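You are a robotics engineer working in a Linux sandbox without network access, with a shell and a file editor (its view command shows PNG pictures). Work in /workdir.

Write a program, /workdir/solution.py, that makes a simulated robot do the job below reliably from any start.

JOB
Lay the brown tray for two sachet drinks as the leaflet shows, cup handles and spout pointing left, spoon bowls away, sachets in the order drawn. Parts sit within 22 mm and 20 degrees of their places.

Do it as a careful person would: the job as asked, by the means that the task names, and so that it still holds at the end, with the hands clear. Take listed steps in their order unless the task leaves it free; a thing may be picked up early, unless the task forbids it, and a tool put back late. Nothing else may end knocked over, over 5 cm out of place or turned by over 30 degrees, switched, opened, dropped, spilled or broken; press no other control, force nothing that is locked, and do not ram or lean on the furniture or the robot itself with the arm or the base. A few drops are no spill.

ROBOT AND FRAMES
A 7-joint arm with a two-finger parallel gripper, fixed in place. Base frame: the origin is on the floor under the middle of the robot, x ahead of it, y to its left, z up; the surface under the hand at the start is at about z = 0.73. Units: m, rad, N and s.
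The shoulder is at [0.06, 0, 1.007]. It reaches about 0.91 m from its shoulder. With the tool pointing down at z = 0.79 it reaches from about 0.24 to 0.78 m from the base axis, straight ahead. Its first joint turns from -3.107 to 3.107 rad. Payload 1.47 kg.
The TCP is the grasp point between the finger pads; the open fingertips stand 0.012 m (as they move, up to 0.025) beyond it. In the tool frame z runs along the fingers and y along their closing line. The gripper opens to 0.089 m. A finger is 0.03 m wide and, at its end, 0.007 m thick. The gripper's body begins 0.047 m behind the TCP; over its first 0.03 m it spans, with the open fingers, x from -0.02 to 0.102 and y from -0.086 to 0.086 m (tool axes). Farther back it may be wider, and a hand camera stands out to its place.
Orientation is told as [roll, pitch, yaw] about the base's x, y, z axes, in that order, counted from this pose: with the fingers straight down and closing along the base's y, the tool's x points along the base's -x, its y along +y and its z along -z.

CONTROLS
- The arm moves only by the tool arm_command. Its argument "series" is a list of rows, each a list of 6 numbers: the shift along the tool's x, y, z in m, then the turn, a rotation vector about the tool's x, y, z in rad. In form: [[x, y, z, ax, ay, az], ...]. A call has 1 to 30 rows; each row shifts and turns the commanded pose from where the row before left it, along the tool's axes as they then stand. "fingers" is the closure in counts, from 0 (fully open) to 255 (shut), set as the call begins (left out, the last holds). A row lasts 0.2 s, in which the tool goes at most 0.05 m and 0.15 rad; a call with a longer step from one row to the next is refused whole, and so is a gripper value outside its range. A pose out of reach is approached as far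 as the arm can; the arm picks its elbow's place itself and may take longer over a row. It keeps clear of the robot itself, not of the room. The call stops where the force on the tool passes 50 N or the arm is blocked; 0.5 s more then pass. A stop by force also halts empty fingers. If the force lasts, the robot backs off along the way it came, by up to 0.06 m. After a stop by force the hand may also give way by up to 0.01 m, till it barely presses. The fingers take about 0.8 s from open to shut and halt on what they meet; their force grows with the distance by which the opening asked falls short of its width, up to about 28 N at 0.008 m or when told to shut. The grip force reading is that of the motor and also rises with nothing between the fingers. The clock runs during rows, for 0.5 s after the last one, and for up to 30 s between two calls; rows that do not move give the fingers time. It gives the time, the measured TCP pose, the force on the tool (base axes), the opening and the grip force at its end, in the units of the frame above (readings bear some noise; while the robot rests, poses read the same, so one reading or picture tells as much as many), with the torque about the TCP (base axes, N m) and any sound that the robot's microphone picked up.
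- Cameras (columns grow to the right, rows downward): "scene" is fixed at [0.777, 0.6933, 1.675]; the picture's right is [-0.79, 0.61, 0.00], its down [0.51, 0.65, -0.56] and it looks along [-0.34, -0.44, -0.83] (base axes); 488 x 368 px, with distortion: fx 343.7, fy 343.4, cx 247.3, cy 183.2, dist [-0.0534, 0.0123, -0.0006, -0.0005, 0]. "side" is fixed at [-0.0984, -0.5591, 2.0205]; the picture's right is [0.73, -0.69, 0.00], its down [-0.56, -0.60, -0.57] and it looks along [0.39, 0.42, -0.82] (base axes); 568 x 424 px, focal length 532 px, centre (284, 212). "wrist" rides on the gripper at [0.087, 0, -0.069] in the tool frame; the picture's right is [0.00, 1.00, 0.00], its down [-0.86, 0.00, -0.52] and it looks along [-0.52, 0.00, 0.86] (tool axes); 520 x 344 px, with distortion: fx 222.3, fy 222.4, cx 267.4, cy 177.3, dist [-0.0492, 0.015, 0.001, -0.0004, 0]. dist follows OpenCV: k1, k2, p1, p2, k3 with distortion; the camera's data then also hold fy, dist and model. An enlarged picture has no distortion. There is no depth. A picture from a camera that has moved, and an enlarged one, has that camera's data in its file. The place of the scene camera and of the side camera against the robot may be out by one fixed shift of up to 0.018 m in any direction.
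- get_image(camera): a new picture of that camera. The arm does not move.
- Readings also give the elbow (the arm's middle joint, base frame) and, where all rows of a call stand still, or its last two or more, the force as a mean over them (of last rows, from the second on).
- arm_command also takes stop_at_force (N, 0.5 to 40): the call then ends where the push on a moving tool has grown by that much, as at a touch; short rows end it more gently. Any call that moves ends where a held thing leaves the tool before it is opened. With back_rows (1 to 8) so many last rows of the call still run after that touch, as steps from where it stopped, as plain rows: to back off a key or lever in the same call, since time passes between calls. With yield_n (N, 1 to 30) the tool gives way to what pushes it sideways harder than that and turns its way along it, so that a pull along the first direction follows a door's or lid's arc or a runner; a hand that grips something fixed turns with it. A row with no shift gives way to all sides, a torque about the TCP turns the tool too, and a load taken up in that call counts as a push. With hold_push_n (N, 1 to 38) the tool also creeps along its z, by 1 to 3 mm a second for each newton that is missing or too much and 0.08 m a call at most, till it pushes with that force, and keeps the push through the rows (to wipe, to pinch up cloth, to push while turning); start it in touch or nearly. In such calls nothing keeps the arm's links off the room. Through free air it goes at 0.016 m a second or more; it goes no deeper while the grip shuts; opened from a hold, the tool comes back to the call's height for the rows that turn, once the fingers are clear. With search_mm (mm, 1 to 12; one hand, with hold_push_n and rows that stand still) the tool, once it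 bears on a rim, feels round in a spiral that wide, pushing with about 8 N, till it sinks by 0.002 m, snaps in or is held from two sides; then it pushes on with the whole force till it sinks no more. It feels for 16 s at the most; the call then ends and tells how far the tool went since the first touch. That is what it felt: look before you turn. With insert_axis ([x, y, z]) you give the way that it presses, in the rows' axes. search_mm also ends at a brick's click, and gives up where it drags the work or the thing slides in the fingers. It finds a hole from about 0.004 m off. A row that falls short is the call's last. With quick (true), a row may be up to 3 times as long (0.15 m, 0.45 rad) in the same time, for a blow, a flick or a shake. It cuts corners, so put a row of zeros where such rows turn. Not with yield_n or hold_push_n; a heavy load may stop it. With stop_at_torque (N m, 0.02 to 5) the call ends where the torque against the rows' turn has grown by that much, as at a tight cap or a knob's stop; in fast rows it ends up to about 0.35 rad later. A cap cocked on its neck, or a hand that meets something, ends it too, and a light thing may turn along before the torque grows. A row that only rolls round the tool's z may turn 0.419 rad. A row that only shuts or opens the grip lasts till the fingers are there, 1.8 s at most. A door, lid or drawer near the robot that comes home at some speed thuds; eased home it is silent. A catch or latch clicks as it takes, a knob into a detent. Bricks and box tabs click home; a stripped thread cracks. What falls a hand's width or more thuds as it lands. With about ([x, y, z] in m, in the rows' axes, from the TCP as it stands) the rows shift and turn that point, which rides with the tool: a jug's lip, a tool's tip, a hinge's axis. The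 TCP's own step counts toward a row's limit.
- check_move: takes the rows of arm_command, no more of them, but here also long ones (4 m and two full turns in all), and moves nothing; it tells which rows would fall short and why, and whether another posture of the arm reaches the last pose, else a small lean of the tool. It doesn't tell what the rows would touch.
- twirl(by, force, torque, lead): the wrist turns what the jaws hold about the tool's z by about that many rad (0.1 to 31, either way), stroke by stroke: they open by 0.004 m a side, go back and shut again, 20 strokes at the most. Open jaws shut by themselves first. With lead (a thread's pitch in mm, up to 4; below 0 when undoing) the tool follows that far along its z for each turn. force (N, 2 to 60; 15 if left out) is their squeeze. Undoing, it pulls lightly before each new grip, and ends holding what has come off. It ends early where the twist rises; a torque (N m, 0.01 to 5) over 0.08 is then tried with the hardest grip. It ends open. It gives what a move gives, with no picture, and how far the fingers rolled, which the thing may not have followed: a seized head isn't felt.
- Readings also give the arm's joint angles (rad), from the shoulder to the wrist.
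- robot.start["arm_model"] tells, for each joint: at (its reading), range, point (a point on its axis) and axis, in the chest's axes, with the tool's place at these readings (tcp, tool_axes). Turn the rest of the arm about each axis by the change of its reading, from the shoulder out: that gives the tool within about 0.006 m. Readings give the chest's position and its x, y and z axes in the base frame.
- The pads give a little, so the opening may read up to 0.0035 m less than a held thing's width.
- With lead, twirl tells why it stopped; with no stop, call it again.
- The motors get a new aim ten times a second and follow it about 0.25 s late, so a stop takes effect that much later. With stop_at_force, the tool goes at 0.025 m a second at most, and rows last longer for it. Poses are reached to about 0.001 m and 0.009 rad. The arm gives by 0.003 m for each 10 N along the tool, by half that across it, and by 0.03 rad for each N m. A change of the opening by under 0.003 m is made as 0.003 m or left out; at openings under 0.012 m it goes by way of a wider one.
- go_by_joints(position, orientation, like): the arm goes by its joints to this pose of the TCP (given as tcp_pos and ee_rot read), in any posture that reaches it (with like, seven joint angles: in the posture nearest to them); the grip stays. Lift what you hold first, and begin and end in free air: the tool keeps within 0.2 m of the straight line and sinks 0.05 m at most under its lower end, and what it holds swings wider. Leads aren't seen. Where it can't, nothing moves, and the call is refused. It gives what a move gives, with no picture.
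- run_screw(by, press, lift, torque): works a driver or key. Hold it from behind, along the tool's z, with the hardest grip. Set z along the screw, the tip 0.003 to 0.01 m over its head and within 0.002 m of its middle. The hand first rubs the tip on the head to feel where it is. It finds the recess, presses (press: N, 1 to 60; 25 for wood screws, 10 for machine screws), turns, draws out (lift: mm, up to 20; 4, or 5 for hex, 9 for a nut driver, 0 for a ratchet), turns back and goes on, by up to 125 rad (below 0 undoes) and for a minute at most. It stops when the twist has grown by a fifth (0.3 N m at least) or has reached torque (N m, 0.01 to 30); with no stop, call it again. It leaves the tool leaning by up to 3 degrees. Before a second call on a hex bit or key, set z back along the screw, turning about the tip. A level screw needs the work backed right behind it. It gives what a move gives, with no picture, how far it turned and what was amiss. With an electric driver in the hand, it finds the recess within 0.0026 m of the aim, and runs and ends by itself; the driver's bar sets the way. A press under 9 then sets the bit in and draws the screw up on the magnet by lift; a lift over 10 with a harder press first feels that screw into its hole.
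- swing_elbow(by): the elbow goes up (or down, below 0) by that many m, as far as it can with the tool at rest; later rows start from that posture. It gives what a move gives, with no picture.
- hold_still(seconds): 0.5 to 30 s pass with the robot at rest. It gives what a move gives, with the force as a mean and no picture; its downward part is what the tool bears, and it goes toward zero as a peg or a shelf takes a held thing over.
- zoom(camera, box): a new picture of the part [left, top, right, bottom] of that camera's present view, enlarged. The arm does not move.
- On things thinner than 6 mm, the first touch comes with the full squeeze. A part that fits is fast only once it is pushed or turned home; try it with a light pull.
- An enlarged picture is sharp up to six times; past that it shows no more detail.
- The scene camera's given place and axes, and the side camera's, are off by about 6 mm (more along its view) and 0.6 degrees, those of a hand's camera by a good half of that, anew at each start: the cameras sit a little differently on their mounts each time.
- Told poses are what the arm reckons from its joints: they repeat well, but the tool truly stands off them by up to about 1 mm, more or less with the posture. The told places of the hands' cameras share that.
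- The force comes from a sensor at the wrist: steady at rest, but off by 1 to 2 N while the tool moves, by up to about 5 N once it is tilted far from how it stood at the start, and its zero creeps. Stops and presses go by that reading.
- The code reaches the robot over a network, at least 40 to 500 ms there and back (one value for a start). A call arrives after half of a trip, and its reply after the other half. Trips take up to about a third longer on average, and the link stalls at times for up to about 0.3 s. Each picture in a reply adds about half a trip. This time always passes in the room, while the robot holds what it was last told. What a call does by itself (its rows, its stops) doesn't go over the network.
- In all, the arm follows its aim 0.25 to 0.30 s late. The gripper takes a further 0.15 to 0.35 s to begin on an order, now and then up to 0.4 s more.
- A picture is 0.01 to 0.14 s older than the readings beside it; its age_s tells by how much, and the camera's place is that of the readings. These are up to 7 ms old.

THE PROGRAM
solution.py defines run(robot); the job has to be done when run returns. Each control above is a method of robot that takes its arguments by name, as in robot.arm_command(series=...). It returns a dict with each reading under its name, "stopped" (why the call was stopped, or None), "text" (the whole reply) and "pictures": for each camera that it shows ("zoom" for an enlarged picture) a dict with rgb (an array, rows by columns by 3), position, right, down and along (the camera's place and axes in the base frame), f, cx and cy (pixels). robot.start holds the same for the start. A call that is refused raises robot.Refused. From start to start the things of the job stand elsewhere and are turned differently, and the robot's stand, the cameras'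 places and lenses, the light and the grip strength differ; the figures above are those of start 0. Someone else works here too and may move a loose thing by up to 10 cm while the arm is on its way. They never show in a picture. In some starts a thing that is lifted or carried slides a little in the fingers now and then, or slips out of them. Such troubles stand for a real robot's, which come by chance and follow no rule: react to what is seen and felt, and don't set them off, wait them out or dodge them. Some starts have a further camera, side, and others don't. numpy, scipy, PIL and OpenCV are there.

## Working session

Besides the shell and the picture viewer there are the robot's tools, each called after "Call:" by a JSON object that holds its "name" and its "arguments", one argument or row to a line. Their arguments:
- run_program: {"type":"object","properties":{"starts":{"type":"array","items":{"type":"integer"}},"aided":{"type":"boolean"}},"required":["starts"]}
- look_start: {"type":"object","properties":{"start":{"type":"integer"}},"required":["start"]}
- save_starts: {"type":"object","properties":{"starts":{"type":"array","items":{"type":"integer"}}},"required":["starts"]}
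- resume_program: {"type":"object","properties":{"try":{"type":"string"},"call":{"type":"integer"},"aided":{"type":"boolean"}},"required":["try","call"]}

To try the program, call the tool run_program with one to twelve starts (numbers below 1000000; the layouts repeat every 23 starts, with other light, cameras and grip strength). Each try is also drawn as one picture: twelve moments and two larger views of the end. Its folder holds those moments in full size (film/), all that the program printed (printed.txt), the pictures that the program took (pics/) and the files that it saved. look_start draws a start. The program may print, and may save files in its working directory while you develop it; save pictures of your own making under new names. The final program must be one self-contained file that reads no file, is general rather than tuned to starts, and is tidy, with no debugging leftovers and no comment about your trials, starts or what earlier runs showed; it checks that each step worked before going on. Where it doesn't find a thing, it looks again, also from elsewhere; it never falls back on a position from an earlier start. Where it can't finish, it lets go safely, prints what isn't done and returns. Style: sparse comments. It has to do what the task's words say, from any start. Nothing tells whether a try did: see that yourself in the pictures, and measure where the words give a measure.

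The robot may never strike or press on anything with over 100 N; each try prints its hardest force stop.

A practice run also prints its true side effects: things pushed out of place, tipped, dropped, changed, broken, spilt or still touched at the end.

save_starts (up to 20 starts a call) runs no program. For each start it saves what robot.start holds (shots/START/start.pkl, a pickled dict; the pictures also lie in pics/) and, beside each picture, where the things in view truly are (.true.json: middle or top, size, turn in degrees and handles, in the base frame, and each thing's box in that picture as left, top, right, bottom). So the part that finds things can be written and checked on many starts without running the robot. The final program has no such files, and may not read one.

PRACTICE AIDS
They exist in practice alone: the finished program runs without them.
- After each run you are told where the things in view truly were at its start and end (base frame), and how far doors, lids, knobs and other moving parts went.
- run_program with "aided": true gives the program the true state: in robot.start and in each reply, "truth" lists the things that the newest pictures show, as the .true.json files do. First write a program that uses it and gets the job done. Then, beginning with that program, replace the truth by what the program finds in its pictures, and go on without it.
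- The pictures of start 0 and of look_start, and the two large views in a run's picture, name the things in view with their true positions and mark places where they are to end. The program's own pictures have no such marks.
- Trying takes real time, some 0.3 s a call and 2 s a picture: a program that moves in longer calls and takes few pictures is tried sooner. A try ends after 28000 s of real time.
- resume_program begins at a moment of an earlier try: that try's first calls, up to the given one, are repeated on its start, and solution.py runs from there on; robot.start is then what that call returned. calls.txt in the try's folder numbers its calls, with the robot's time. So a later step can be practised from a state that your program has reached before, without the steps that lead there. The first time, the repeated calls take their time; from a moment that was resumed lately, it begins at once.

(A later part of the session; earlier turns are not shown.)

```bash
cd /workdir; cat src/a_base.py src/b_shapes.py src/c_looks.py src/c_kinds.py
```

```text
"""Lays the drinks tray for two as the leaflet shows it, finding every part with the wrist camera."""
import itertools
from contextlib import suppress
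from dataclasses import dataclass, field, replace

import cv2
import numpy as np
from scipy.optimize import least_squares
from scipy.spatial.transform import Rotation

PI = np.pi
X, Y, UP = np.eye(3)
TABLE = 0.73
TRAY_FLOOR = TABLE + 0.005
HOVER = TABLE + 0.14
OPEN, EMPTY = 0.0888, 0.002
TOOL_DOWN = np.diag([-1.0, 1.0, -1.0])


class Trouble(Exception):
    """A step did not work; the part is looked for and tried again."""


def turn(v):
    return Rotation.from_rotvec(v).as_matrix()


def rotvec(R):
    return Rotation.from_matrix(R).as_rotvec()


def rz(a):
    return turn(np.multiply.outer(a, UP))


def norm(v):
    return np.linalg.norm(v, axis=-1)


def unit(v):
    return v / norm(v)[..., None]


def heading(a):
    return np.stack([np.cos(a), np.sin(a), np.zeros_like(a)], axis=-1)


def azimuth(v):
    return np.arctan2(v[1], v[0])


def wrap(a, period=2 * PI):
    return (a + period / 2) % period - period / 2


def around(n):
    return np.arange(n) * 2 * PI / n


def tip(angle, towards):
    """The turn that leans a downward direction by `angle` to a heading."""
    return turn(-np.multiply.outer(angle, heading(towards + PI / 2)))


def tool(camera_side, tilt=0.0, towards=0.0):
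    """Tool axes: the camera at heading `camera_side`, the fingers leaning by `tilt` to heading `towards`."""
    return tip(tilt, towards) @ rz(camera_side + PI) @ TOOL_DOWN


def tip_reach(width):
    """How far the fingertips stand beyond the TCP at this opening."""
    return np.sqrt(0.055 ** 2 - (width / 2 - 0.009) ** 2) - 0.030


class Kinematics:
    def __init__(self, start):
        model, chest = start['arm_model'], np.array(start['chest position'])
        self.at = np.array(model['at'])
        self.point, self.axis = np.array(model['point']) + chest, unit(np.array(model['axis']))
        self.tcp = np.array(model['tcp']) + chest
        self.axes = Rotation.from_matrix(np.array(model['tool_axes']).T).as_matrix()
        self.cross = np.cross(np.eye(3), self.axis[:, None, :])
        self.shoulder = self.point[1]

    def forward(self, q):
        """For many postures: TCP, tool axes, and a point on and the direction of each joint's axis."""
        d = (q - self.at)[..., None, None]
        steps = np.eye(3) + np.sin(d) * self.cross + (1 - np.cos(d)) * (self.cross @ self.cross)
        R, t = np.tile(np.eye(3), (len(q), 1, 1)), 0.0
        points, axes = np.empty((2, len(q), 7, 3))
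        for i in range(7):
            points[:, i], axes[:, i] = R @ self.point[i] + t, R @ self.axis[i]
            R = R @ steps[:, i]
            t = points[:, i] - R @ self.point[i]
        return R @ self.tcp + t, R @ self.axes, points, axes

    def inverse(self, p, R):
        """Postures for many poses, and which poses are well within reach.

        The elbow stays up, and swings aside only where the last joint would come too near its stop.
        """
        low, high = [-2.4, -1.0, -1.0, 0.5, -2.9, 0.12, -99], [2.4, 1.9, 1.0, 3.0, 2.9, 2.9, 99]
        wrist = p - 0.25 * R[:, :, 2] - self.shoulder
        q = np.tile([0, 0.2, 0, 1.8, 0, 1.2, 0], (len(p), 1))
        q[:, 0] = np.arctan2(wrist[:, 1], wrist[:, 0])
        x = np.einsum('nij,ni->nj', self.forward(q)[1], R[:, :, 0])
        q[:, 6] = np.arctan2(x[:, 1], x[:, 0])
        for free, rounds in (([0, 1, 3, 4, 5, 6], 20), ([0, 1, 2, 3, 4, 5], 10)):
            for _ in range(rounds):
                p_now, R_now, points, axes = self.forward(q)
                miss = np.hstack([p - p_now, 0.3 * rotvec(R @ R_now.transpose(0, 2, 1))])
                J = np.concatenate([np.cross(axes, p_now[:, None] - points), 0.3 * axes], axis=2)[:, free]
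                step = np.linalg.solve(J @ J.transpose(0, 2, 1) + 2e-4 * np.eye(6), J @ miss[..., None])[..., 0]
                q[:, free] += step / np.maximum(1, np.abs(step).max(axis=1, keepdims=True) / 0.35)
                q = np.clip(q, low, high)
            q[:, 6] = np.clip(wrap(q[:, 6]), -2.95, 2.95)
        return q, norm(miss) < 5e-4


# Shapes: what the hand must keep clear of

@dataclass
class Solid:
    middle: np.ndarray
    half: np.ndarray
    round: bool = False
    lean: float = 0.0

    def distance(self, points):
        v = points @ turn(self.lean * Y) - self.middle
        d = np.abs(v) - self.half
        if self.round:
            d = np.stack([norm(v[..., :2]) - self.half[0], d[..., 2]], axis=-1)
        return norm(np.maximum(d, 0)) + np.minimum(d.max(axis=-1), 0)

    def balls(self, pad=0.0):
        """Rows of x, y, z, radius that fill the solid."""
        r = self.half.min()
        steps = [np.linspace(r - h, h - r, min(5, int(np.ceil(h / r - 0.01)))) for h in self.half]
        return np.array([[*(self.middle + at), r + pad] for at in itertools.product(*steps)])


def block(*sides, **options):
    """A box from its sides in mm; a single number stands for minus to plus that much."""
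    ends = np.array([s if isinstance(s, tuple) else (-s, s) for s in sides]) / 1000
    return Solid(ends.mean(axis=1), (ends[:, 1] - ends[:, 0]) / 2, **options)


def drum(radius, bottom, top):
    return block(radius, radius, (bottom, top), round=True)


FINGERTIP = np.vstack([block(15, (0, 7), (-18, 0)).balls(), block(15, (0, 12), (-40, -18)).balls()])
FINGER = np.vstack([block(15, (0, 20), (-60, -40)).balls(0.002), block(15, (8, 34), (-78, -54)).balls(0.002)])
KNUCKLE = block(15, (31, 57), (-64, -38)).balls(0.002)
PALM = np.vstack([s.balls(0.004) for s in (
    block(22, 54, (-100, -47)), block(37, 54, (-170, -96)), block(45, 45, (-300, -170)),
    block((72, 113), 17, (-100, -60)), block((30, 95), 17, (-145, -100)), block((-56, -20), 20, (-140, -85)))])
TIPS = 2 * len(FINGERTIP)


def hand(width):
    """Balls that cover the hand in the tool's frame, those of the fingertips first."""
    shift = [0, width / 2, tip_reach(width), 0]
    moving = FINGERTIP + shift, FINGER + shift, KNUCKLE + [0, 0.33 * width, -0.28 * width, 0]
    return np.vstack([balls * [1, side, 1, 1] for balls in moving for side in (1, -1)] + [PALM])


def posed(balls, p, R):
    """The balls at each of many poses."""
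    centres = balls[..., :3] @ R.transpose(0, 2, 1) + p[:, None]
    return np.concatenate([centres, np.broadcast_to(balls[..., 3:], centres[..., :1].shape)], axis=-1)


def clearance(balls, things, held=None):
    """For each set of balls, the gap to the table and the things; the fingertips may touch the grip of `held`."""
    centres, radii = balls[..., :3], balls[..., 3]
    gaps = np.minimum(0.04, centres[..., 2] - radii - TABLE + 0.006)
    for thing in things:
        near = np.nonzero(((centres - thing.p) ** 2).sum(axis=-1) < (thing.kind.extent + 0.04 + radii) ** 2)
        local = thing.local(centres[near])
        for i, solid in enumerate(thing.kind.solids):
            gap = solid.distance(local) - radii[near]
            if thing is held and i == 0:
                gap[near[1] < TIPS] = np.inf
            gaps[near] = np.minimum(gaps[near], gap)
    return gaps.min(axis=-1)


@dataclass
class Grip:
    """A pose of the tool in a part's frame; the fingers slide in from `back` and draw the part out by `pull`."""
    p: np.ndarray
    R: np.ndarray
    opening: float
    width: float
    cost: float
    back: tuple = (0, 0, 0)
    pull: tuple = (0, 0, 0)
    skew: float = 0.0

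    @property
    def release(self):
        return min(self.opening, self.width + 0.012)


def pinches(closings, opening, width, low, radius=0.0, tilts=(0, 12, 22, 32, 42, 52, -15, -30), cost=0.0, pull=0.01):
    """Grips on upright faces `radius` from the middle, closing along given headings, with the tips down to `low`."""
    grips = []
    for closing, side, tilt in itertools.product(np.radians(closings), (PI / 2, -PI / 2), np.radians(tilts)):
        R = tool(closing + side, tilt, closing + side)
        pad = radius * heading(closing) + (low + 0.015 * (abs(np.sin(tilt)) + np.cos(tilt))) * UP
        grips.append(Grip(pad - (tip_reach(width) - 0.015) * R[:, 2], R, opening, width,
                          cost + max(tilt, -2.5 * tilt), pull=pull * UP))
    return grips


def saucer_grips():
    """One finger slides in under the rim from the side, the other lies on it."""
    grips = []
    for way, side, (tilt, cost) in itertools.product(around(24), (PI / 2, -PI / 2), ((0.87, 0), (0.75, 0.6))):
        R = tool(way + side, tilt, way)
        up = np.sin(tilt) * UP + np.cos(tilt) * heading(way)
        depth = (0.013 - 0.007 * np.sin(tilt)) / np.cos(tilt)
        p = 0.0145 * UP - 0.0725 * heading(way) + (depth - tip_reach(0.016)) * R[:, 2] + 0.008 * up
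        grips.append(Grip(p, R, 0.016, 0.006, cost, back=-0.025 * heading(way) + 0.001 * UP))
    return grips


def spoon_grips():
    """Across the bowl, from beyond its tip; a little askew only where the arm reaches no other way."""
    grips = []
    for slope, side, skew in itertools.product(np.radians([50, 35, 65, 80, 95, 110, 15]), (PI, 0), (0, 0.15, -0.15, 0.28, -0.28)):
        R = tool(side, slope, PI) @ turn(skew * X)
        p = 0.006 * np.array([-np.cos(slope), 0, np.sin(slope)]) - (tip_reach(0.038) - 0.009) * R[:, 2]
        grips.append(Grip(p, R, 0.05, 0.038, abs(slope - 0.87) + 0.6 * (side == 0) + 20 * abs(skew),
                          back=-0.03 * R[:, 2], pull=(0.03, 0, 0), skew=skew))
    return (grips + ground_grips(UP, Y, 0.038, [(0, 0, 4)], (0, -20, -35, -50), 6)
            + ground_grips(UP, Y, 0.011, [(-80, 0, 9), (-60, 0, 7), (-105, 0, 10)], (0, 20, -20), 8)
            + ground_grips(-UP, Y, 0.011, [(-80, 0, -3), (-60, 0, -3), (-105, 0, -3)], (0, 20, -20), 8))


def ground_grips(down, across, width, corners, tilts, cost):
    """For a flat thing fallen on its side `down`: the fingers close `across` it, their lowest corner on the ground."""
    grips = []
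    for corner, tilt, y in itertools.product(corners, np.radians(tilts), (across, -across)):
        z = turn(tilt * across) @ down
        x = np.cross(y, z)
        p = np.array(corner) / 1000 - tip_reach(width) * z - 0.015 * np.sign(round(x @ down, 3)) * x
        grips.append(Grip(p, np.column_stack([x, y, z]), min(OPEN, width + 0.01), width, cost + abs(tilt) / 2,
                          back=-0.02 * z, pull=-0.02 * down))
    return grips


def sachet_grips():
    grips = pinches([90], 0.022, 0.006, 0.054, tilts=(0, 12, 22, 32, -12, -24), pull=0.032)
    for face in (1, -1):
        for z in (70, 50, 30, 12):
            grips += ground_grips(face * Y, face * X, 0.065, [(0, 6 * face, z)], (-65, -50, -38, -20, 0, 20, 40), 4 - z / 50)
        grips += ground_grips(face * Y, UP, 0.082, [(x, 6 * face, 41) for x in (-20, 0, 20)], (-40, -20, 0, 20, 40), 4)
    return grips


# Looks: what the camera should see. A colour is (log green, log blue/green, log red/green), less that of the table.

def edges(points, normals, contrast, signed=True, drop=0):
    """Rows of edge tests: a point in mm, the way out of the thing, and weights for the colour step into it.

    Where the wall below an edge has the thing's own colour and faces the camera, the outline lies `drop` mm lower.
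    """
    points = np.array(points, float)
    rest = np.tile([*contrast, signed, drop / 1000], (len(points), 1))
    return np.hstack([points / 1000, np.broadcast_to(unit(np.array(normals, float)), points.shape), rest])


def circle(radius, z, n=8):
    return radius * heading(around(n) + 0.1) + z * UP


def ring(radius, z, contrast, n=32, **options):
    return edges(circle(radius, z, n), circle(1, 0, n), contrast, **options)


def sides(start, end, n, across, contrast, **options):
    """A straight edge and its mirror image across the axis `across`."""
    points = np.linspace(start, end, n)
    return np.vstack([edges(points, across, contrast, **options),
                      edges(points * (1 - 2 * across), -across, contrast, **options)])


def oblong(x, y, z, n, contrast, **options):
    return np.vstack([sides((x, -0.85 * y, z), (x, 0.85 * y, z), n, X, contrast, **options),
                      sides((-0.85 * x, y, z), (0.85 * x, y, z), n, Y, contrast, **options)])


def panel(x, bottom, top, n, contrast):
    """The outline of an upright oblong."""
    return np.vstack([sides((x, 0, bottom + 3), (x, 0, top - 3), n, X, contrast),
                      edges(np.linspace((3 - x, 0, top), (x - 3, 0, top), n), UP, contrast),
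                      edges(np.linspace((3 - x, 0, bottom), (x - 3, 0, bottom), n), -UP, contrast)])


def patches(points, colour):
    """Rows of colour tests: a point in mm, the colour expected there and its spread."""
    return np.hstack([np.array(points) / 1000, np.tile(np.ravel(colour), (len(points), 1))])


# The things of the job. A thing's frame sits in the middle of its foot, a spoon's in the middle of its bowl.

@dataclass(eq=False)
class Kind:
    """`turns` counts the headings that look alike, `seats` tells how high it stands on or in other kinds,
    and `rests` in about which attitudes it may end after a fall."""
    name: str
    turns: int
    solids: list
    edges: list
    patches: list
    grips: list = ()
    yaws: tuple = (0,)
    seats: dict = field(default_factory=dict)
    sag: float = 0.0
    gaps: tuple = (0.0035, 0.0018, 0.001)
    rests: tuple = ((0, 0, 0),)
    lies: tuple = ((0, np.eye(3)),)

    def __post_init__(self):
        self.edges, self.patches = np.float32(np.vstack(self.edges)), np.float32(np.vstack(self.patches))
        self.extent = max(norm(np.abs(s.middle) + s.half) for s in self.solids)
        self.middle = self.edges[:, :3].mean(axis=0)
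        self.radius = norm(self.edges[:, :3] - self.middle).mean()
        if self.grips:
            self.seats[TRAY] = TRAY_FLOOR - TABLE


@dataclass(eq=False)
class Thing:
    kind: Kind
    p: np.ndarray
    R: np.ndarray
    score: float = 0.0
    fallen: bool = False

    @property
    def yaw(self):
        return azimuth(self.R[:, 0])

    def world(self, points):
        return np.asarray(points) @ self.R.T + self.p

    def local(self, points):
        return (points - self.p) @ self.R

    def offset(self, other):
        """How far it would have to move, and to turn about the vertical, to stand like another."""
        return norm(other.p - self.p), wrap(other.yaw - self.yaw, 2 * PI / self.kind.turns) * (self.kind.turns != ROUND)

    def near(self, other, distance, angle):
        shift, twist = self.offset(other)
        return shift < distance and abs(twist) < angle

    def covers(self, points):
        """Whether points lie over or under the first solid."""
        solid = self.kind.solids[0]
        flat = (points - self.p) @ rz(self.yaw) * [1, 1, 0]
        return solid.distance(flat + solid.middle[2] * UP) < 0


ROUND = 24
HALF_TURN = around(24)[:12]
SPOON_HANDLE, LEAFLET_LEAN = 0.145, 0.47
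KNOB_GRIPS = pinches(range(0, 180, 15), 0.036, 0.015, 0.0135)

CHINA, PAPER = ((0.15, 0.16, -0.06), (0.9, 0.13, 0.08)), ((0.2, 0.28, -0.08), (0.9, 0.13, 0.08))
STEEL, BLACK = ((-0.5, 0.34, -0.13), (1.1, 0.17, 0.1)), ((-1.25, 0.34, -0.11), (0.7, 0.2, 0.12))
BLUE, DEEP_BLUE = ((-0.35, 0.78, -0.48), (0.6, 0.33, 0.3)), ((-1.5, 0.75, -0.35), (0.8, 0.33, 0.35))
WOOD, BROWN = ((-0.2, -0.08, 0.08), (1.0, 0.16, 0.09)), ((-0.8, 0.12, 0.1), (0.7, 0.3, 0.22))
GLOOM = ((-2.4, 0.1, 0.0), (1.1, 0.6, 0.4))
FLAVOURS = {'orange': ((-0.6, -0.7, 0.5), (1.2, 0.6, 0.3)), 'lemon': ((-0.2, -1.1, 0.08), (1.2, 0.75, 0.2)),
            'berry': ((-1.2, 0.8, 0.42), (1.2, 0.55, 0.35))}
INKS = {'orange': (0, -3, 4), 'lemon': (0, -3, 0), 'berry': (0, 2, 5)}
PALER, GREYER, BLUER, DARKER = (6, 14, -14), (0, 7, -12), (0, 4, -4), (-5, 0, 0)

TRAY = Kind(
    'tray', 2, [block(146, 226, (-9, -6)), block((-146, -137), 225, (0, 20)), block((137, 146), 225, (0, 20)),
                block(145, (-226, -217), (0, 20)), block(145, (217, 226), (0, 20))],
    [oblong(142.5, 222.5, 18, 16, (-1.5, 0, 10))], [patches(1000 * oblong(134, 214, 10, 4, DARKER)[:, :3], BROWN)],
    yaws=np.linspace(-0.35, 0.35, 13), gaps=(0.007, 0.0045))
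LEAFLET = Kind(
    'leaflet', 1, [block((0, 195), 211, (0, 4)), block((0, 40), 211, (0, 298), lean=LEAFLET_LEAN),
                   block((70, 195), 211, (0, 130)), block((125, 165), 211, (0, 255))],
    [edges(np.linspace((0, -200, 0), (0, 200, 0), 20), -X, PALER), sides((5, 210, 10), (65, 210, 128), 10, Y, (4, 6, 0))],
    [patches([(25, y, 50) for y in (-206, -194, -4, 194, 206)] + [(2, y, 4) for y in (-150, -50, 50, 150)], PAPER)],
    yaws=np.linspace(-0.42, 0.42, 15), gaps=(0.007, 0.004, 0.002))
BEAKER = Kind(
    'spoon beaker', ROUND, [drum(42, 0, 100)], [ring(37, 100, (-6, 0, 0)), ring(41.5, 100, (5, 15, 25), signed=False)],
    [patches(circle(17, 85), GLOOM), patches(circle(39.5, 100), WOOD)])
HOLDER = Kind(
    'sachet holder', 2, [block(37, 50, (0, 32))], [oblong(37, 50, 32, 8, (-3, 5, 0), drop=32)],
    [patches([(x, y, 32) for x in (-34, 34) for y in (-45, -16, 16, 45)] + [(0, -45, 32), (0, 45, 32)], BLACK)],
    yaws=HALF_TURN)
SPOON = Kind(
    'spoon', 1, [drum(15, -7, 1), block(27, 7, (-6, 1)), block((-146, -27), 6, (-5, 6))],
    [edges(circle(1, 0, 30) @ [[29.5, 0, -1.6], [0, 19, 0], [0, 0, 0]], circle(1, 0, 30) * [19, 29.5, 0], GREYER),
     sides((-34, 4, 3), (-43, 3.5, 5), 2, Y, (3, 6, 10), signed=False),
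     sides((-52, 3.3, 6), (-130, 7.6, 0), 9, Y, (3, 6, 10), signed=False)],
    [patches(circle(12, 0), STEEL)], spoon_grips(), around(60),
    rests=(-0.1 * Y, -0.65 * Y), lies=((0.01, turn(-0.055 * Y)), (0.003, turn(PI * X))))
SAUCER = Kind(
    'saucer', ROUND, [drum(73, 0, 18)], [ring(73.6, 17.5, PALER, 48)], [patches(circle(62, 14, 12), CHINA)],
    saucer_grips(), sag=0.05)
CUP = Kind(
    'cup', 1, [drum(47, 0, 60), block((45, 75), 8, (14, 56))],
    [ring(47, 60, PALER), ring(42, 60, (-8, -14, 14), 16), sides((53, 7.5, 55), (70, 7.5, 51), 5, Y, (4, 10, -10))],
    [patches(circle(44.5, 60), CHINA), patches([(56, 0, 56), (62, 0, 56), (68, 0, 54)], CHINA)],
    pinches(range(60, 301, 20), 0.032, 0.007, 0.036, radius=0.0425, tilts=(0, 12, 22)), seats={SAUCER: 0.005})
POT = Kind(
    'pot', 1, [drum(35, 0, 92), block((-72, -33), 5, (18, 86)), block((33, 66), 6, (40, 89))],
    [ring(32.5, 92, GREYER), ring(30, 92, DARKER, 16), sides((-44, 5, 80), (-67, 5, 78), 6, Y, (-2, 6, -8)),
     sides((46, 4, 68), (61, 4, 84), 2, Y, GREYER)],
    [patches(circle(22, 92), STEEL), patches([(-45, 0, 82), (-55, 0, 82), (-66, 0, 80), (-70, 0, 74)], BLACK)],
    pinches(range(45, 136, 15), OPEN, 0.069, 0.062) + pinches(range(45, 136, 15), OPEN, 0.069, 0.073, cost=0.5))
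POT_LID = Kind(
    'pot lid', ROUND, [drum(8, 11, 27), drum(34, 0, 10)], [ring(34, 7.3, GREYER), ring(7.5, 27, DARKER, 10)],
    [patches(circle(24, 9), STEEL), patches(circle(3, 27, 3), BLACK)], KNOB_GRIPS, seats={POT: 0.086})
BOWL = Kind(
    'sugar bowl', ROUND, [drum(29, 0, 55)], [ring(29, 55, (0, 3, -6)), ring(25, 55, (-3, 0, 3))],
    [patches(circle(27, 55), BLUE), patches(circle(13, 55), DEEP_BLUE)],
    pinches(range(0, 180, 15), 0.076, 0.058, 0.026) + pinches(range(0, 180, 15), 0.07, 0.058, 0.039, cost=0.6))
BOWL_LID = Kind(
    'sugar lid', ROUND, [drum(8, 11, 27), drum(29, 0, 10)], [ring(29.1, 7.3, BLUER, 48)],
    [patches(circle(20, 9), BLUE), patches(circle(11, 10, 5), BLUE)], KNOB_GRIPS, seats={BOWL: 0.049})
RACK = Kind(
    'rack', 2, [block(37, 46, (0, 32))],
    [oblong(36.7, 46, 32, 4, (4, 15, 25), signed=False)]
    + [oblong(33.7, 7.1, 32, 4, DARKER) + np.r_[0, y, np.zeros(9)] for y in (-0.032, 0, 0.032)],
    [patches([(x, y, 32) for x in (-24, -8, 8, 24) for y in (-16, 16)], WOOD)],
    pinches([0], OPEN, 0.074, 0.014) + pinches([90], 0.057, 0.052, 0.023, cost=2.5), HALF_TURN)
SACHETS = {flavour: Kind(
    f'{flavour} sachet', 2, [block(33, 4.5, (0, 82))],
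    [sides((29, 0, 42), (29, 0, 73), 8, X, ink), edges(np.linspace((-26, 0, 75.5), (26, 0, 75.5), 10), UP, ink)],
    [patches([(x, 0, z) for x in (-26, 26) for z in (45, 55, 65)] + [(-12, 0, 71), (12, 0, 71)], FLAVOURS[flavour])],
    sachet_grips(), HALF_TURN, {HOLDER: 0.004, RACK: 0.004}, lies=((0.005, rz(PI / 2) @ turn(PI / 2 * X)),))
    for flavour, ink in INKS.items()}
# Out of its slot, a sachet shows its whole print and the white label near its top.
FALLEN = {kind: replace(
    kind, edges=[panel(29, 5, 77, 12, INKS[flavour]), panel(24, 44.5, 58.5, 4, np.negative(INKS[flavour]))],
    patches=[patches([(x, 0, z) for x in (-21, 21) for z in (11, 21, 31, 39, 64, 71)], FLAVOURS[flavour])],
    rests=(1.57 * X, 1.1 * X, 0.5 * X)) for flavour, kind in SACHETS.items()}
```

```bash
cd /workdir; cat src/d_arm.py src/e_eyes.py src/f_plan.py
```

```text
# Motion

class Arm:
    def __init__(self, robot):
        self.robot, self.model = robot, Kinematics(robot.start)
        self.read(robot.start)
        self.trail = [(self.p, self.R)]

    def read(self, reply):
        self.p, self.q = np.array(reply['tcp_pos']), np.array(reply['joint angles'])
        self.R = Rotation.from_euler('xyz', reply['ee_rot']).as_matrix() @ TOOL_DOWN
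        self.width = reply['width']
        return not reply.get('stopped')

    def move(self, points, axes=None, step=0.035, **options):
        """Goes straight from point to point; tells whether the tool got there."""
        way = list(zip(points, [self.R] * len(points) if axes is None else axes))
        rows, marks, p, R = [], [], self.p, self.R
        for leg, (p_next, R_next) in enumerate(way):
            spin = rotvec(R.T @ R_next)
            n = int(max(norm(p_next - p) / step, norm(spin) / 0.13)) + 1
            rows += [np.r_[(p_next - p) @ R @ turn(spin * i / n), spin] / n for i in range(n)]
            marks += [(p + (p_next - p) * (i + 0.5) / n, leg) for i in range(n)]
            p, R = p_next, R_next
        calls = np.array_split(np.array(rows), (len(rows) + 29) // 30)
        arrived = all(self.read(self.robot.arm_command(series=series.tolist(), **options)) for series in calls)
        self.trail += way if arrived else way[:min(marks, key=lambda mark: norm(mark[0] - self.p))[1]]
        return arrived

    def back_up(self, keep=1, **options):
        """Goes back the way it came, to the last of the first `keep` poses since it travelled."""
        self.move(*zip(*self.trail[keep - 1:][::-1]), **options)
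        del self.trail[keep:]

    def rise(self):
        self.move([self.p + max(0.05, HOVER - self.p[2]) * UP], step=0.015)

    def feel(self, points, axes=None, force=5, step=0.005):
        """Goes slowly and stops at a touch."""
        return self.move(points, axes, step, stop_at_force=force)

    def grip(self, width):
        counts = int(np.interp(width, [0, 0.0192, 0.044, OPEN], [255, 200, 128, 0]))
        self.read(self.robot.arm_command(series=[[0] * 6] * 2, fingers=counts))
        return self.width

    def swing(self, q):
        (p,), (R,), _, _ = self.model.forward(q[None])
        angles = Rotation.from_matrix(R @ TOOL_DOWN).as_euler('xyz')
        try:
            return self.read(self.robot.go_by_joints(position=p.tolist(), orientation=angles.tolist(), like=q.tolist()))
        except self.robot.Refused:
            return False

    def room(self, q, balls, things, held=None):
        """The clearance of the hand and the forearm in many postures."""
        p, R, joints, _ = self.model.forward(q)
        forearm = np.linspace(joints[:, 3], joints[:, 5], 6, axis=1)
        forearm = np.concatenate([forearm, np.full((len(q), 6, 1), 0.07)], axis=2)
        return clearance(np.concatenate([posed(balls, p, R), forearm], axis=1), things, held)

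    def rate(self, paths, R, balls, things, held=None):
        """For many short paths: a cost that grows as reach and room get tight, and the first postures."""
        n, k = paths.shape[:2]
        ends = self.model.inverse(paths[:, [0, -1]].reshape(-1, 3), np.repeat(R, 2, axis=0))
        q, reached = ends[0].reshape(n, 2, 7), ends[1].reshape(n, 2).all(axis=1)
        good = np.nonzero(reached & (np.abs(q[:, 0] - q[:, 1]).max(axis=1) < 1.2) & (q[..., 1].min(axis=1) > -0.6))[0]
        balls = np.broadcast_to(balls, (n, *balls.shape[-2:]))[good]
        gap = self.room(q[good, 1], balls, things, held)
        for i in range(k - 1):
            gap = np.minimum(gap, clearance(posed(balls, paths[good, i], R[good]), things, held))
        cost = np.full(n, np.inf)
        cost[good] = np.where(gap > 0, 3 * np.maximum(0, 1 - gap / 0.008) ** 2, np.inf) - 10 * gap
        return cost + 0.1 * np.abs(q[:, 0, 6]) + 0.2 * np.abs(q[:, 0, 4]), q[:, 0]

    def travel(self, q, things):
        """Swings the empty hand to a posture, drawing the arm in on the way where that keeps it clear."""
        balls = hand(self.width)
        wanted = min(0.025, self.room(np.array([self.q, q]), balls, things).min() - 0.003)
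        for tuck, stops in itertools.product((0, 0.15, 0.3, 0.5, 0.8), ([(self.q + q) / 2], [self.q, q])):
            stops = [np.r_[s[0], max(s[1] - tuck, min(s[1], -0.4)), s[2:]] for s in stops] if tuck else []
            way = np.linspace([self.q, *stops], [*stops, q], 25).reshape(-1, 7)
            if self.room(way, balls, things).min() > wanted:
                break
        else:
            raise Trouble('no free way for the hand')
        if not all(self.swing(stop) for stop in [*stops, q]):
            raise Trouble('the arm was stopped on its way')
        self.trail = [(self.p, self.R)]

    def carry_way(self, start, R_start, end, R_end, balls, things):
        """A low and free way for a held part that turns it about the vertical; None if there is none."""
        change = Rotation.from_matrix(R_end @ R_start.T).as_quat()
        twist = wrap(2 * np.arctan2(change[2], change[3]))
        rest = rotvec(R_start.T @ rz(-twist) @ R_end)
        share = np.linspace(0, 1, 21)
        flat = np.array([start, end]) * [1, 1, 0]
        middle = flat.mean(axis=0)
        vias = [[middle]] + [[[x, y, 0] for y in ys] for ys in (middle[1:2], flat[:1, 1], flat[:, 1]) for x in (0.52, 0.45, 0.38)]
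        spins = (twist, twist - np.copysign(2 * PI, twist))
        for rise in np.arange(0.04, 0.21, 0.02):
            for via, spin in itertools.product(vias, spins):
                corners = np.vstack([flat[0], via, flat[1]]) + (max(start[2], end[2]) + rise) * UP
                run = np.r_[0, np.cumsum(norm(np.diff(corners, axis=0)) + 1e-4)]
                points = np.column_stack([np.interp(share * run[-1], run, c) for c in corners.T])
                axes = rz(share * spin) @ R_start @ turn(np.outer(share, rest))
                if clearance(posed(balls, points, axes), things).min() < 0.014:
                    continue
                q, reached = self.model.inverse(points, axes)
                if reached.all() and np.abs(np.diff(q, axis=0)).max() < 0.6 and self.room(q, balls, things).min() > 0.01:
                    return points, axes
        return None


# Seeing

class View:
    def __init__(self, picture):
        logs = np.log(cv2.GaussianBlur(picture['rgb'].astype(np.float32), (0, 0), 0.8) + 6)
        self.colours = logs @ np.float32([[0, 0, 1], [1, -1, -1], [0, 1, 0]])
        self.p, self.R = np.array(picture['position']), np.column_stack([picture[k] for k in ('right', 'down', 'along')])
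        self.f, self.centre = picture['f'], np.array([picture['cx'], picture['cy']])


def grid(middle, reach, step):
    """Places on a level around a point."""
    x, y = np.meshgrid(*[np.arange(-r, r + step / 2, step) for r in np.broadcast_to(reach, 2)])
    return middle + np.column_stack([x.ravel(), y.ravel(), 0 * x.ravel()])


def poses(places, axes):
    """Every place with each of the axes."""
    return np.repeat(places, len(axes), axis=0), np.tile(np.float32(axes), (len(places), 1, 1))


class Eyes:
    """Fits the looks of things to pictures."""

    def __init__(self):
        self.mount = np.zeros(6)
        self.table = np.zeros(3, np.float32)
        self.dice = np.random.default_rng(0)

    def project(self, view, points):
        p, R = view.p + view.R @ self.mount[:3], view.R @ turn(self.mount[3:])
        v = (points - p.astype(points.dtype)) @ R.astype(points.dtype)
        return v[..., :2] * (view.f / np.maximum(v[..., 2:], 0.01)) + view.centre.astype(points.dtype)

    def sample(self, view, points):
        """The colours at rows of points; not a number outside the picture."""
        pixels = self.project(view, np.float32(points))
        return cv2.remap(view.colours, np.float32(pixels), None, cv2.INTER_LINEAR, borderValue=(np.nan,) * 3) - self.table

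    def score(self, views, kind, p, R, gap, every=1):
        """For many poses, from 0 to 1: how well the colours, and the steps `gap` to either side of the edges, fit."""
        if len(p) > 20000:
            return np.hstack([self.score(views, kind, *part, gap, every) for part in zip(*(np.array_split(a, 2) for a in (p, R)))])
        tests, spots = kind.edges[::every], kind.patches[::every]
        p, axes = np.float32(p)[:, None], np.float32(R).transpose(0, 2, 1)
        points, normals, inner = tests[:, :3] @ axes + p, tests[:, 3:6] @ axes, spots[:, :3] @ axes + p
        fits = []
        for view in views:
            at = points
            if tests[:, 10].any():
                facing = ((np.float32(view.p) - points) * normals).sum(axis=-1) > 0
                at = points - (facing * tests[:, 10])[..., None] * axes[:, 2:]
            step = (self.sample(view, at - gap * normals) - self.sample(view, at + gap * normals)) * tests[:, 6:9]
            step = np.where(tests[:, 9] > 0, step.sum(axis=-1), norm(step))
            off = (self.sample(view, inner) - spots[:, 3:6]) / spots[:, 6:]
            fits.append(np.hstack([step / (1 + np.abs(step)), 1 / (1 + (off ** 2).sum(axis=-1) ** 2)]))
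        fit = np.nansum(fits, axis=0) / np.maximum(1, np.isfinite(fits).sum(axis=0))
        return fit[:, :len(tests)].mean(axis=1) * (0.2 + 0.8 * fit[:, len(tests):].mean(axis=1))

    def refine(self, views, thing, loose=False):
        """Climbs to the best fit nearby; the thing slides on its level unless it is `loose`."""
        kind, p, R = thing.kind, thing.p, thing.R
        free = [1, 1, loose, loose, loose, kind.turns != ROUND or loose and R[2, 2] < 0.9]
        moves = np.array(list(itertools.product(*[(0, -1, 1) if f else (0,) for f in free])), float)
        gaps = np.array(kind.gaps)
        for gap, step in [*zip(gaps, gaps / 2), (gaps[-1], gaps[-1] / 5)]:
            spins = turn(moves[:, 3:] * step / kind.radius)
            for _ in range(12):
                places = p + R @ kind.middle + step * moves[:, :3] - spins @ R @ kind.middle
                scores = self.score(views, kind, places, spins @ R, float(gap))
                best = scores.argmax()
                p, R = places[best], spins[best] @ R
                if best == 0:
                    break
        return Thing(kind, p, Rotation.from_matrix(R).as_matrix(), scores[best])

    def search(self, views, kind, p, R, count=3, **options):
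        """The best fits that grow from a great many poses, the best first."""
        if len(p) > 600:
            keep = np.argsort(-self.score(views, kind, p, R, kind.gaps[0], every=3))[:np.clip(len(p) // 25, 600, 6000)]
            p, R = p[keep], R[keep]
        scores, found = self.score(views, kind, p, R, kind.gaps[0]), []
        while len(found) < count and np.isfinite(scores.max()):
            best = scores.argmax()
            axes = rz(around(48 if kind in (CUP, POT) else 1)) @ R[best]
            spun = self.score(views, kind, *poses(p[[best]], axes), 0.002)
            found.append(self.refine(views, Thing(kind, p[best], axes[spun.argmax()]), **options))
            scores[(norm(p - p[best]) < 0.012) & (R[:, :, 2] @ R[best, :, 2] > 0.9)] = -np.inf
        return sorted(found, key=lambda thing: -thing.score)

    def roam(self, views, kind, point, reach, twins, n=100000):
        """The best fit in any attitude near a point: of random poses, the better ones are scattered ever more finely."""
        dice, rests = self.dice, turn(np.array(kind.rests, float))
        R = rz(dice.uniform(0, 2 * PI, n)) @ turn(dice.normal(0, 0.15, (n, 3))) @ dice.choice(rests, n)
        middles = np.r_[point[:2], TABLE + 0.06] + dice.uniform(-1, 1, (n, 3)) * [*np.broadcast_to(reach, 2), 0.06]
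        for gap in np.geomspace(0.008, 0.002, 12):
            p = middles - R @ kind.middle
            scores = self.score(views, kind, p, R, float(gap), every=3 if gap > 0.005 else 1)
            scores -= sum(twin.covers(p) for twin in twins)
            best = np.repeat(np.argsort(-scores)[:1000], 12)
            middles = middles[best] + dice.normal(0, 0.5 * gap, (len(best), 3))
            R = turn(dice.normal(0, 0.5 * gap / kind.radius, (len(best), 3))) @ R[best]
        return self.refine(views, Thing(kind, middles[0] - R[0] @ kind.middle, R[0]), loose=True)

    def calibrate(self, views, lid):
        """Finds how the camera truly sits on the hand: so that all views agree on where a lid is."""
        middle = lid.kind.middle
        for _ in range(2):
            fits = [self.search([v], lid.kind, *poses(grid(lid.p, 0.02, 0.002), [lid.R]), count=1)[0] for v in views]
            seen = [(v, self.project(v, fit.world(middle))) for v, fit in zip(views, fits) if fit.score > 0.35]

            def misses(x):
                self.mount, lid.p[:2] = x[:6], x[6:]
                errors = [(self.project(v, lid.world(middle)) - pixel) / v.f / 0.001 for v, pixel in seen]
                return np.r_[np.ravel(errors), x[:3] / 0.006, x[3:6] / 0.008]

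            misses(least_squares(misses, np.r_[self.mount, lid.p[:2]], loss='soft_l1', x_scale=0.001).x)
        return len(seen) >= 5


# Choosing how to take a part and how to set it down

@dataclass
class Plan:
    grip: Grip
    posture: np.ndarray
    R: np.ndarray
    approach: np.ndarray
    pull: np.ndarray
    carry: tuple
    lower: tuple
    leave: np.ndarray


def ways_down(kind, grip, goal):
    """Ways to set a part down: the TCP's points and axes, the way out of the open fingers, and a cost."""
    if kind is SPOON and not goal.fallen:
        return spoon_ways_down(grip, goal)
    shifts, tilts = np.zeros((1, 3)), np.eye(3)[None]
    if kind in SACHETS.values() and not goal.fallen:
        # One corner dips into the slot, finds its end, and the sachet then straightens up against it.
        tilts = turn(np.outer([0.28, 0.28, 0.28, 0, 0], Y))
        shifts = np.array([[26, 0, 34], [26, 0, 22], [32.5, 0, 22], [35.5, 0, 21], [34.3, 0, 0]]) / 1000 - tilts @ (0.0325 * X)
    return [(goal.p + (shifts + tilts @ grip.p) @ F.T, F @ tilts @ grip.R, F @ grip.back, 0.0)
            for F in goal.R @ rz(around(kind.turns))]


def spoon_ways_down(grip, goal):
    """The handle's end meets the tray first; the bowl then comes down on an arc, pivoting between the pads."""
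    R = grip.R @ turn(-grip.skew * X)
    p, slope, ways = R @ (grip.p @ grip.R), np.arccos(-R[2, 2]), []
    end = goal.world([-SPOON_HANDLE, 0, 0]) * [1, 1, 0] + (TRAY_FLOOR + 0.005) * UP
    for tilt in np.radians([48, 40, 32, 24, 16]):
        if 0 <= slope - tilt < 1.12:
            F = goal.R @ turn((tilt - slope) * Y)
            rises = np.linspace(max(slope - tilt, 0.06), 0.06, 8)
            arc = end + SPOON_HANDLE * np.column_stack([np.cos(rises), 0 * rises, np.sin(rises)]) @ goal.R.T
            ways.append((arc + F @ p, np.tile(F @ R, (8, 1, 1)), np.zeros(3), slope - tilt))
    return ways


def ways_up(part, p, R):
    """Poses over which the carrying can begin; the part may lean toward the robot as it rises, to stay in reach."""
    pivot = p - 0.09 * part.R[:, 0] if part.kind is SPOON else part.p
    return [(pivot + F @ (p - pivot), F @ R) for F in tip([0, 0.15, 0.3], azimuth(p))]


def make_plan(arm, part, goal, things, failed):
    """The cheapest way to take the part to its goal, if any; grips like those that have `failed` cost more."""
    kind, grips = part.kind, part.kind.grips
    others = [t for t in things if t is not part]
    R = part.R @ np.array([g.R for g in grips])
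    spots, backs = part.world([g.p for g in grips]), np.array([g.back for g in grips]) @ part.R.T
    hands = np.array([hand(g.opening) for g in grips])
    outside = spots + backs
    hover = outside + np.maximum(0.03, HOVER - outside[:, 2:]) * UP
    approaches = np.stack([hover, (hover + outside) / 2, outside + 0.015 * UP, outside, spots], axis=1)
    costs, postures = arm.rate(approaches, R, hands, things, part)
    costs += [g.cost for g in grips] + 0.1 * np.abs(postures - arm.q).max(axis=1)
    for grip in failed:
        costs += [2 / (1 + 3 * np.linalg.norm(g.R - grip.R)) for g in grips]

    usable = [i for i in np.argsort(costs) if np.isfinite(costs[i])]
    for first in range(0, len(usable), 10):
        options = [(i, *way) for i in usable[first:first + 10] for way in ways_down(kind, grips[i], goal)]
        if not options:
            continue
        index, lowers, axes, outs, extra = map(np.array, zip(*options))
        leaves = (lowers[:, -1] + outs)[:, None] + np.outer([0.002, 0.03, 0.07], UP)
        paths = np.concatenate([leaves[:, ::-1], lowers[:, :1], lowers[:, -1:]], axis=1)
        total, down = arm.rate(paths, axes[:, -1], np.array([hand(grips[i].release) for i in index]), others)
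        total += costs[index] + extra + 0.1 * np.abs(down - postures[index]).max(axis=1)
        for j in [j for j in np.argsort(total) if np.isfinite(total[j])][:6]:
            i = index[j]
            if clearance(posed(hand(grips[i].width), lowers[j], axes[j]), others).min() < 0:
                continue
            load = np.vstack([s.balls() for s in kind.solids])
            load = np.vstack([load, load - [0, 0, kind.sag, 0]])
            load[:, :3] = (load[:, :3] - grips[i].p) @ grips[i].R
            load = np.vstack([hand(grips[i].width), load])
            out = part.R @ grips[i].pull
            pull = spots[i] + (out if unit(out + 1e-9)[2] > 0.7 else norm(out) * UP)
            for start in ways_up(part, pull, R[i]):
                carry = arm.carry_way(*start, lowers[j, 0], axes[j, 0], load, others)
                if carry:
                    return Plan(grips[i], postures[i], R[i], approaches[i], pull, carry, (lowers[j], axes[j]), leaves[j, 0])
    return None
```

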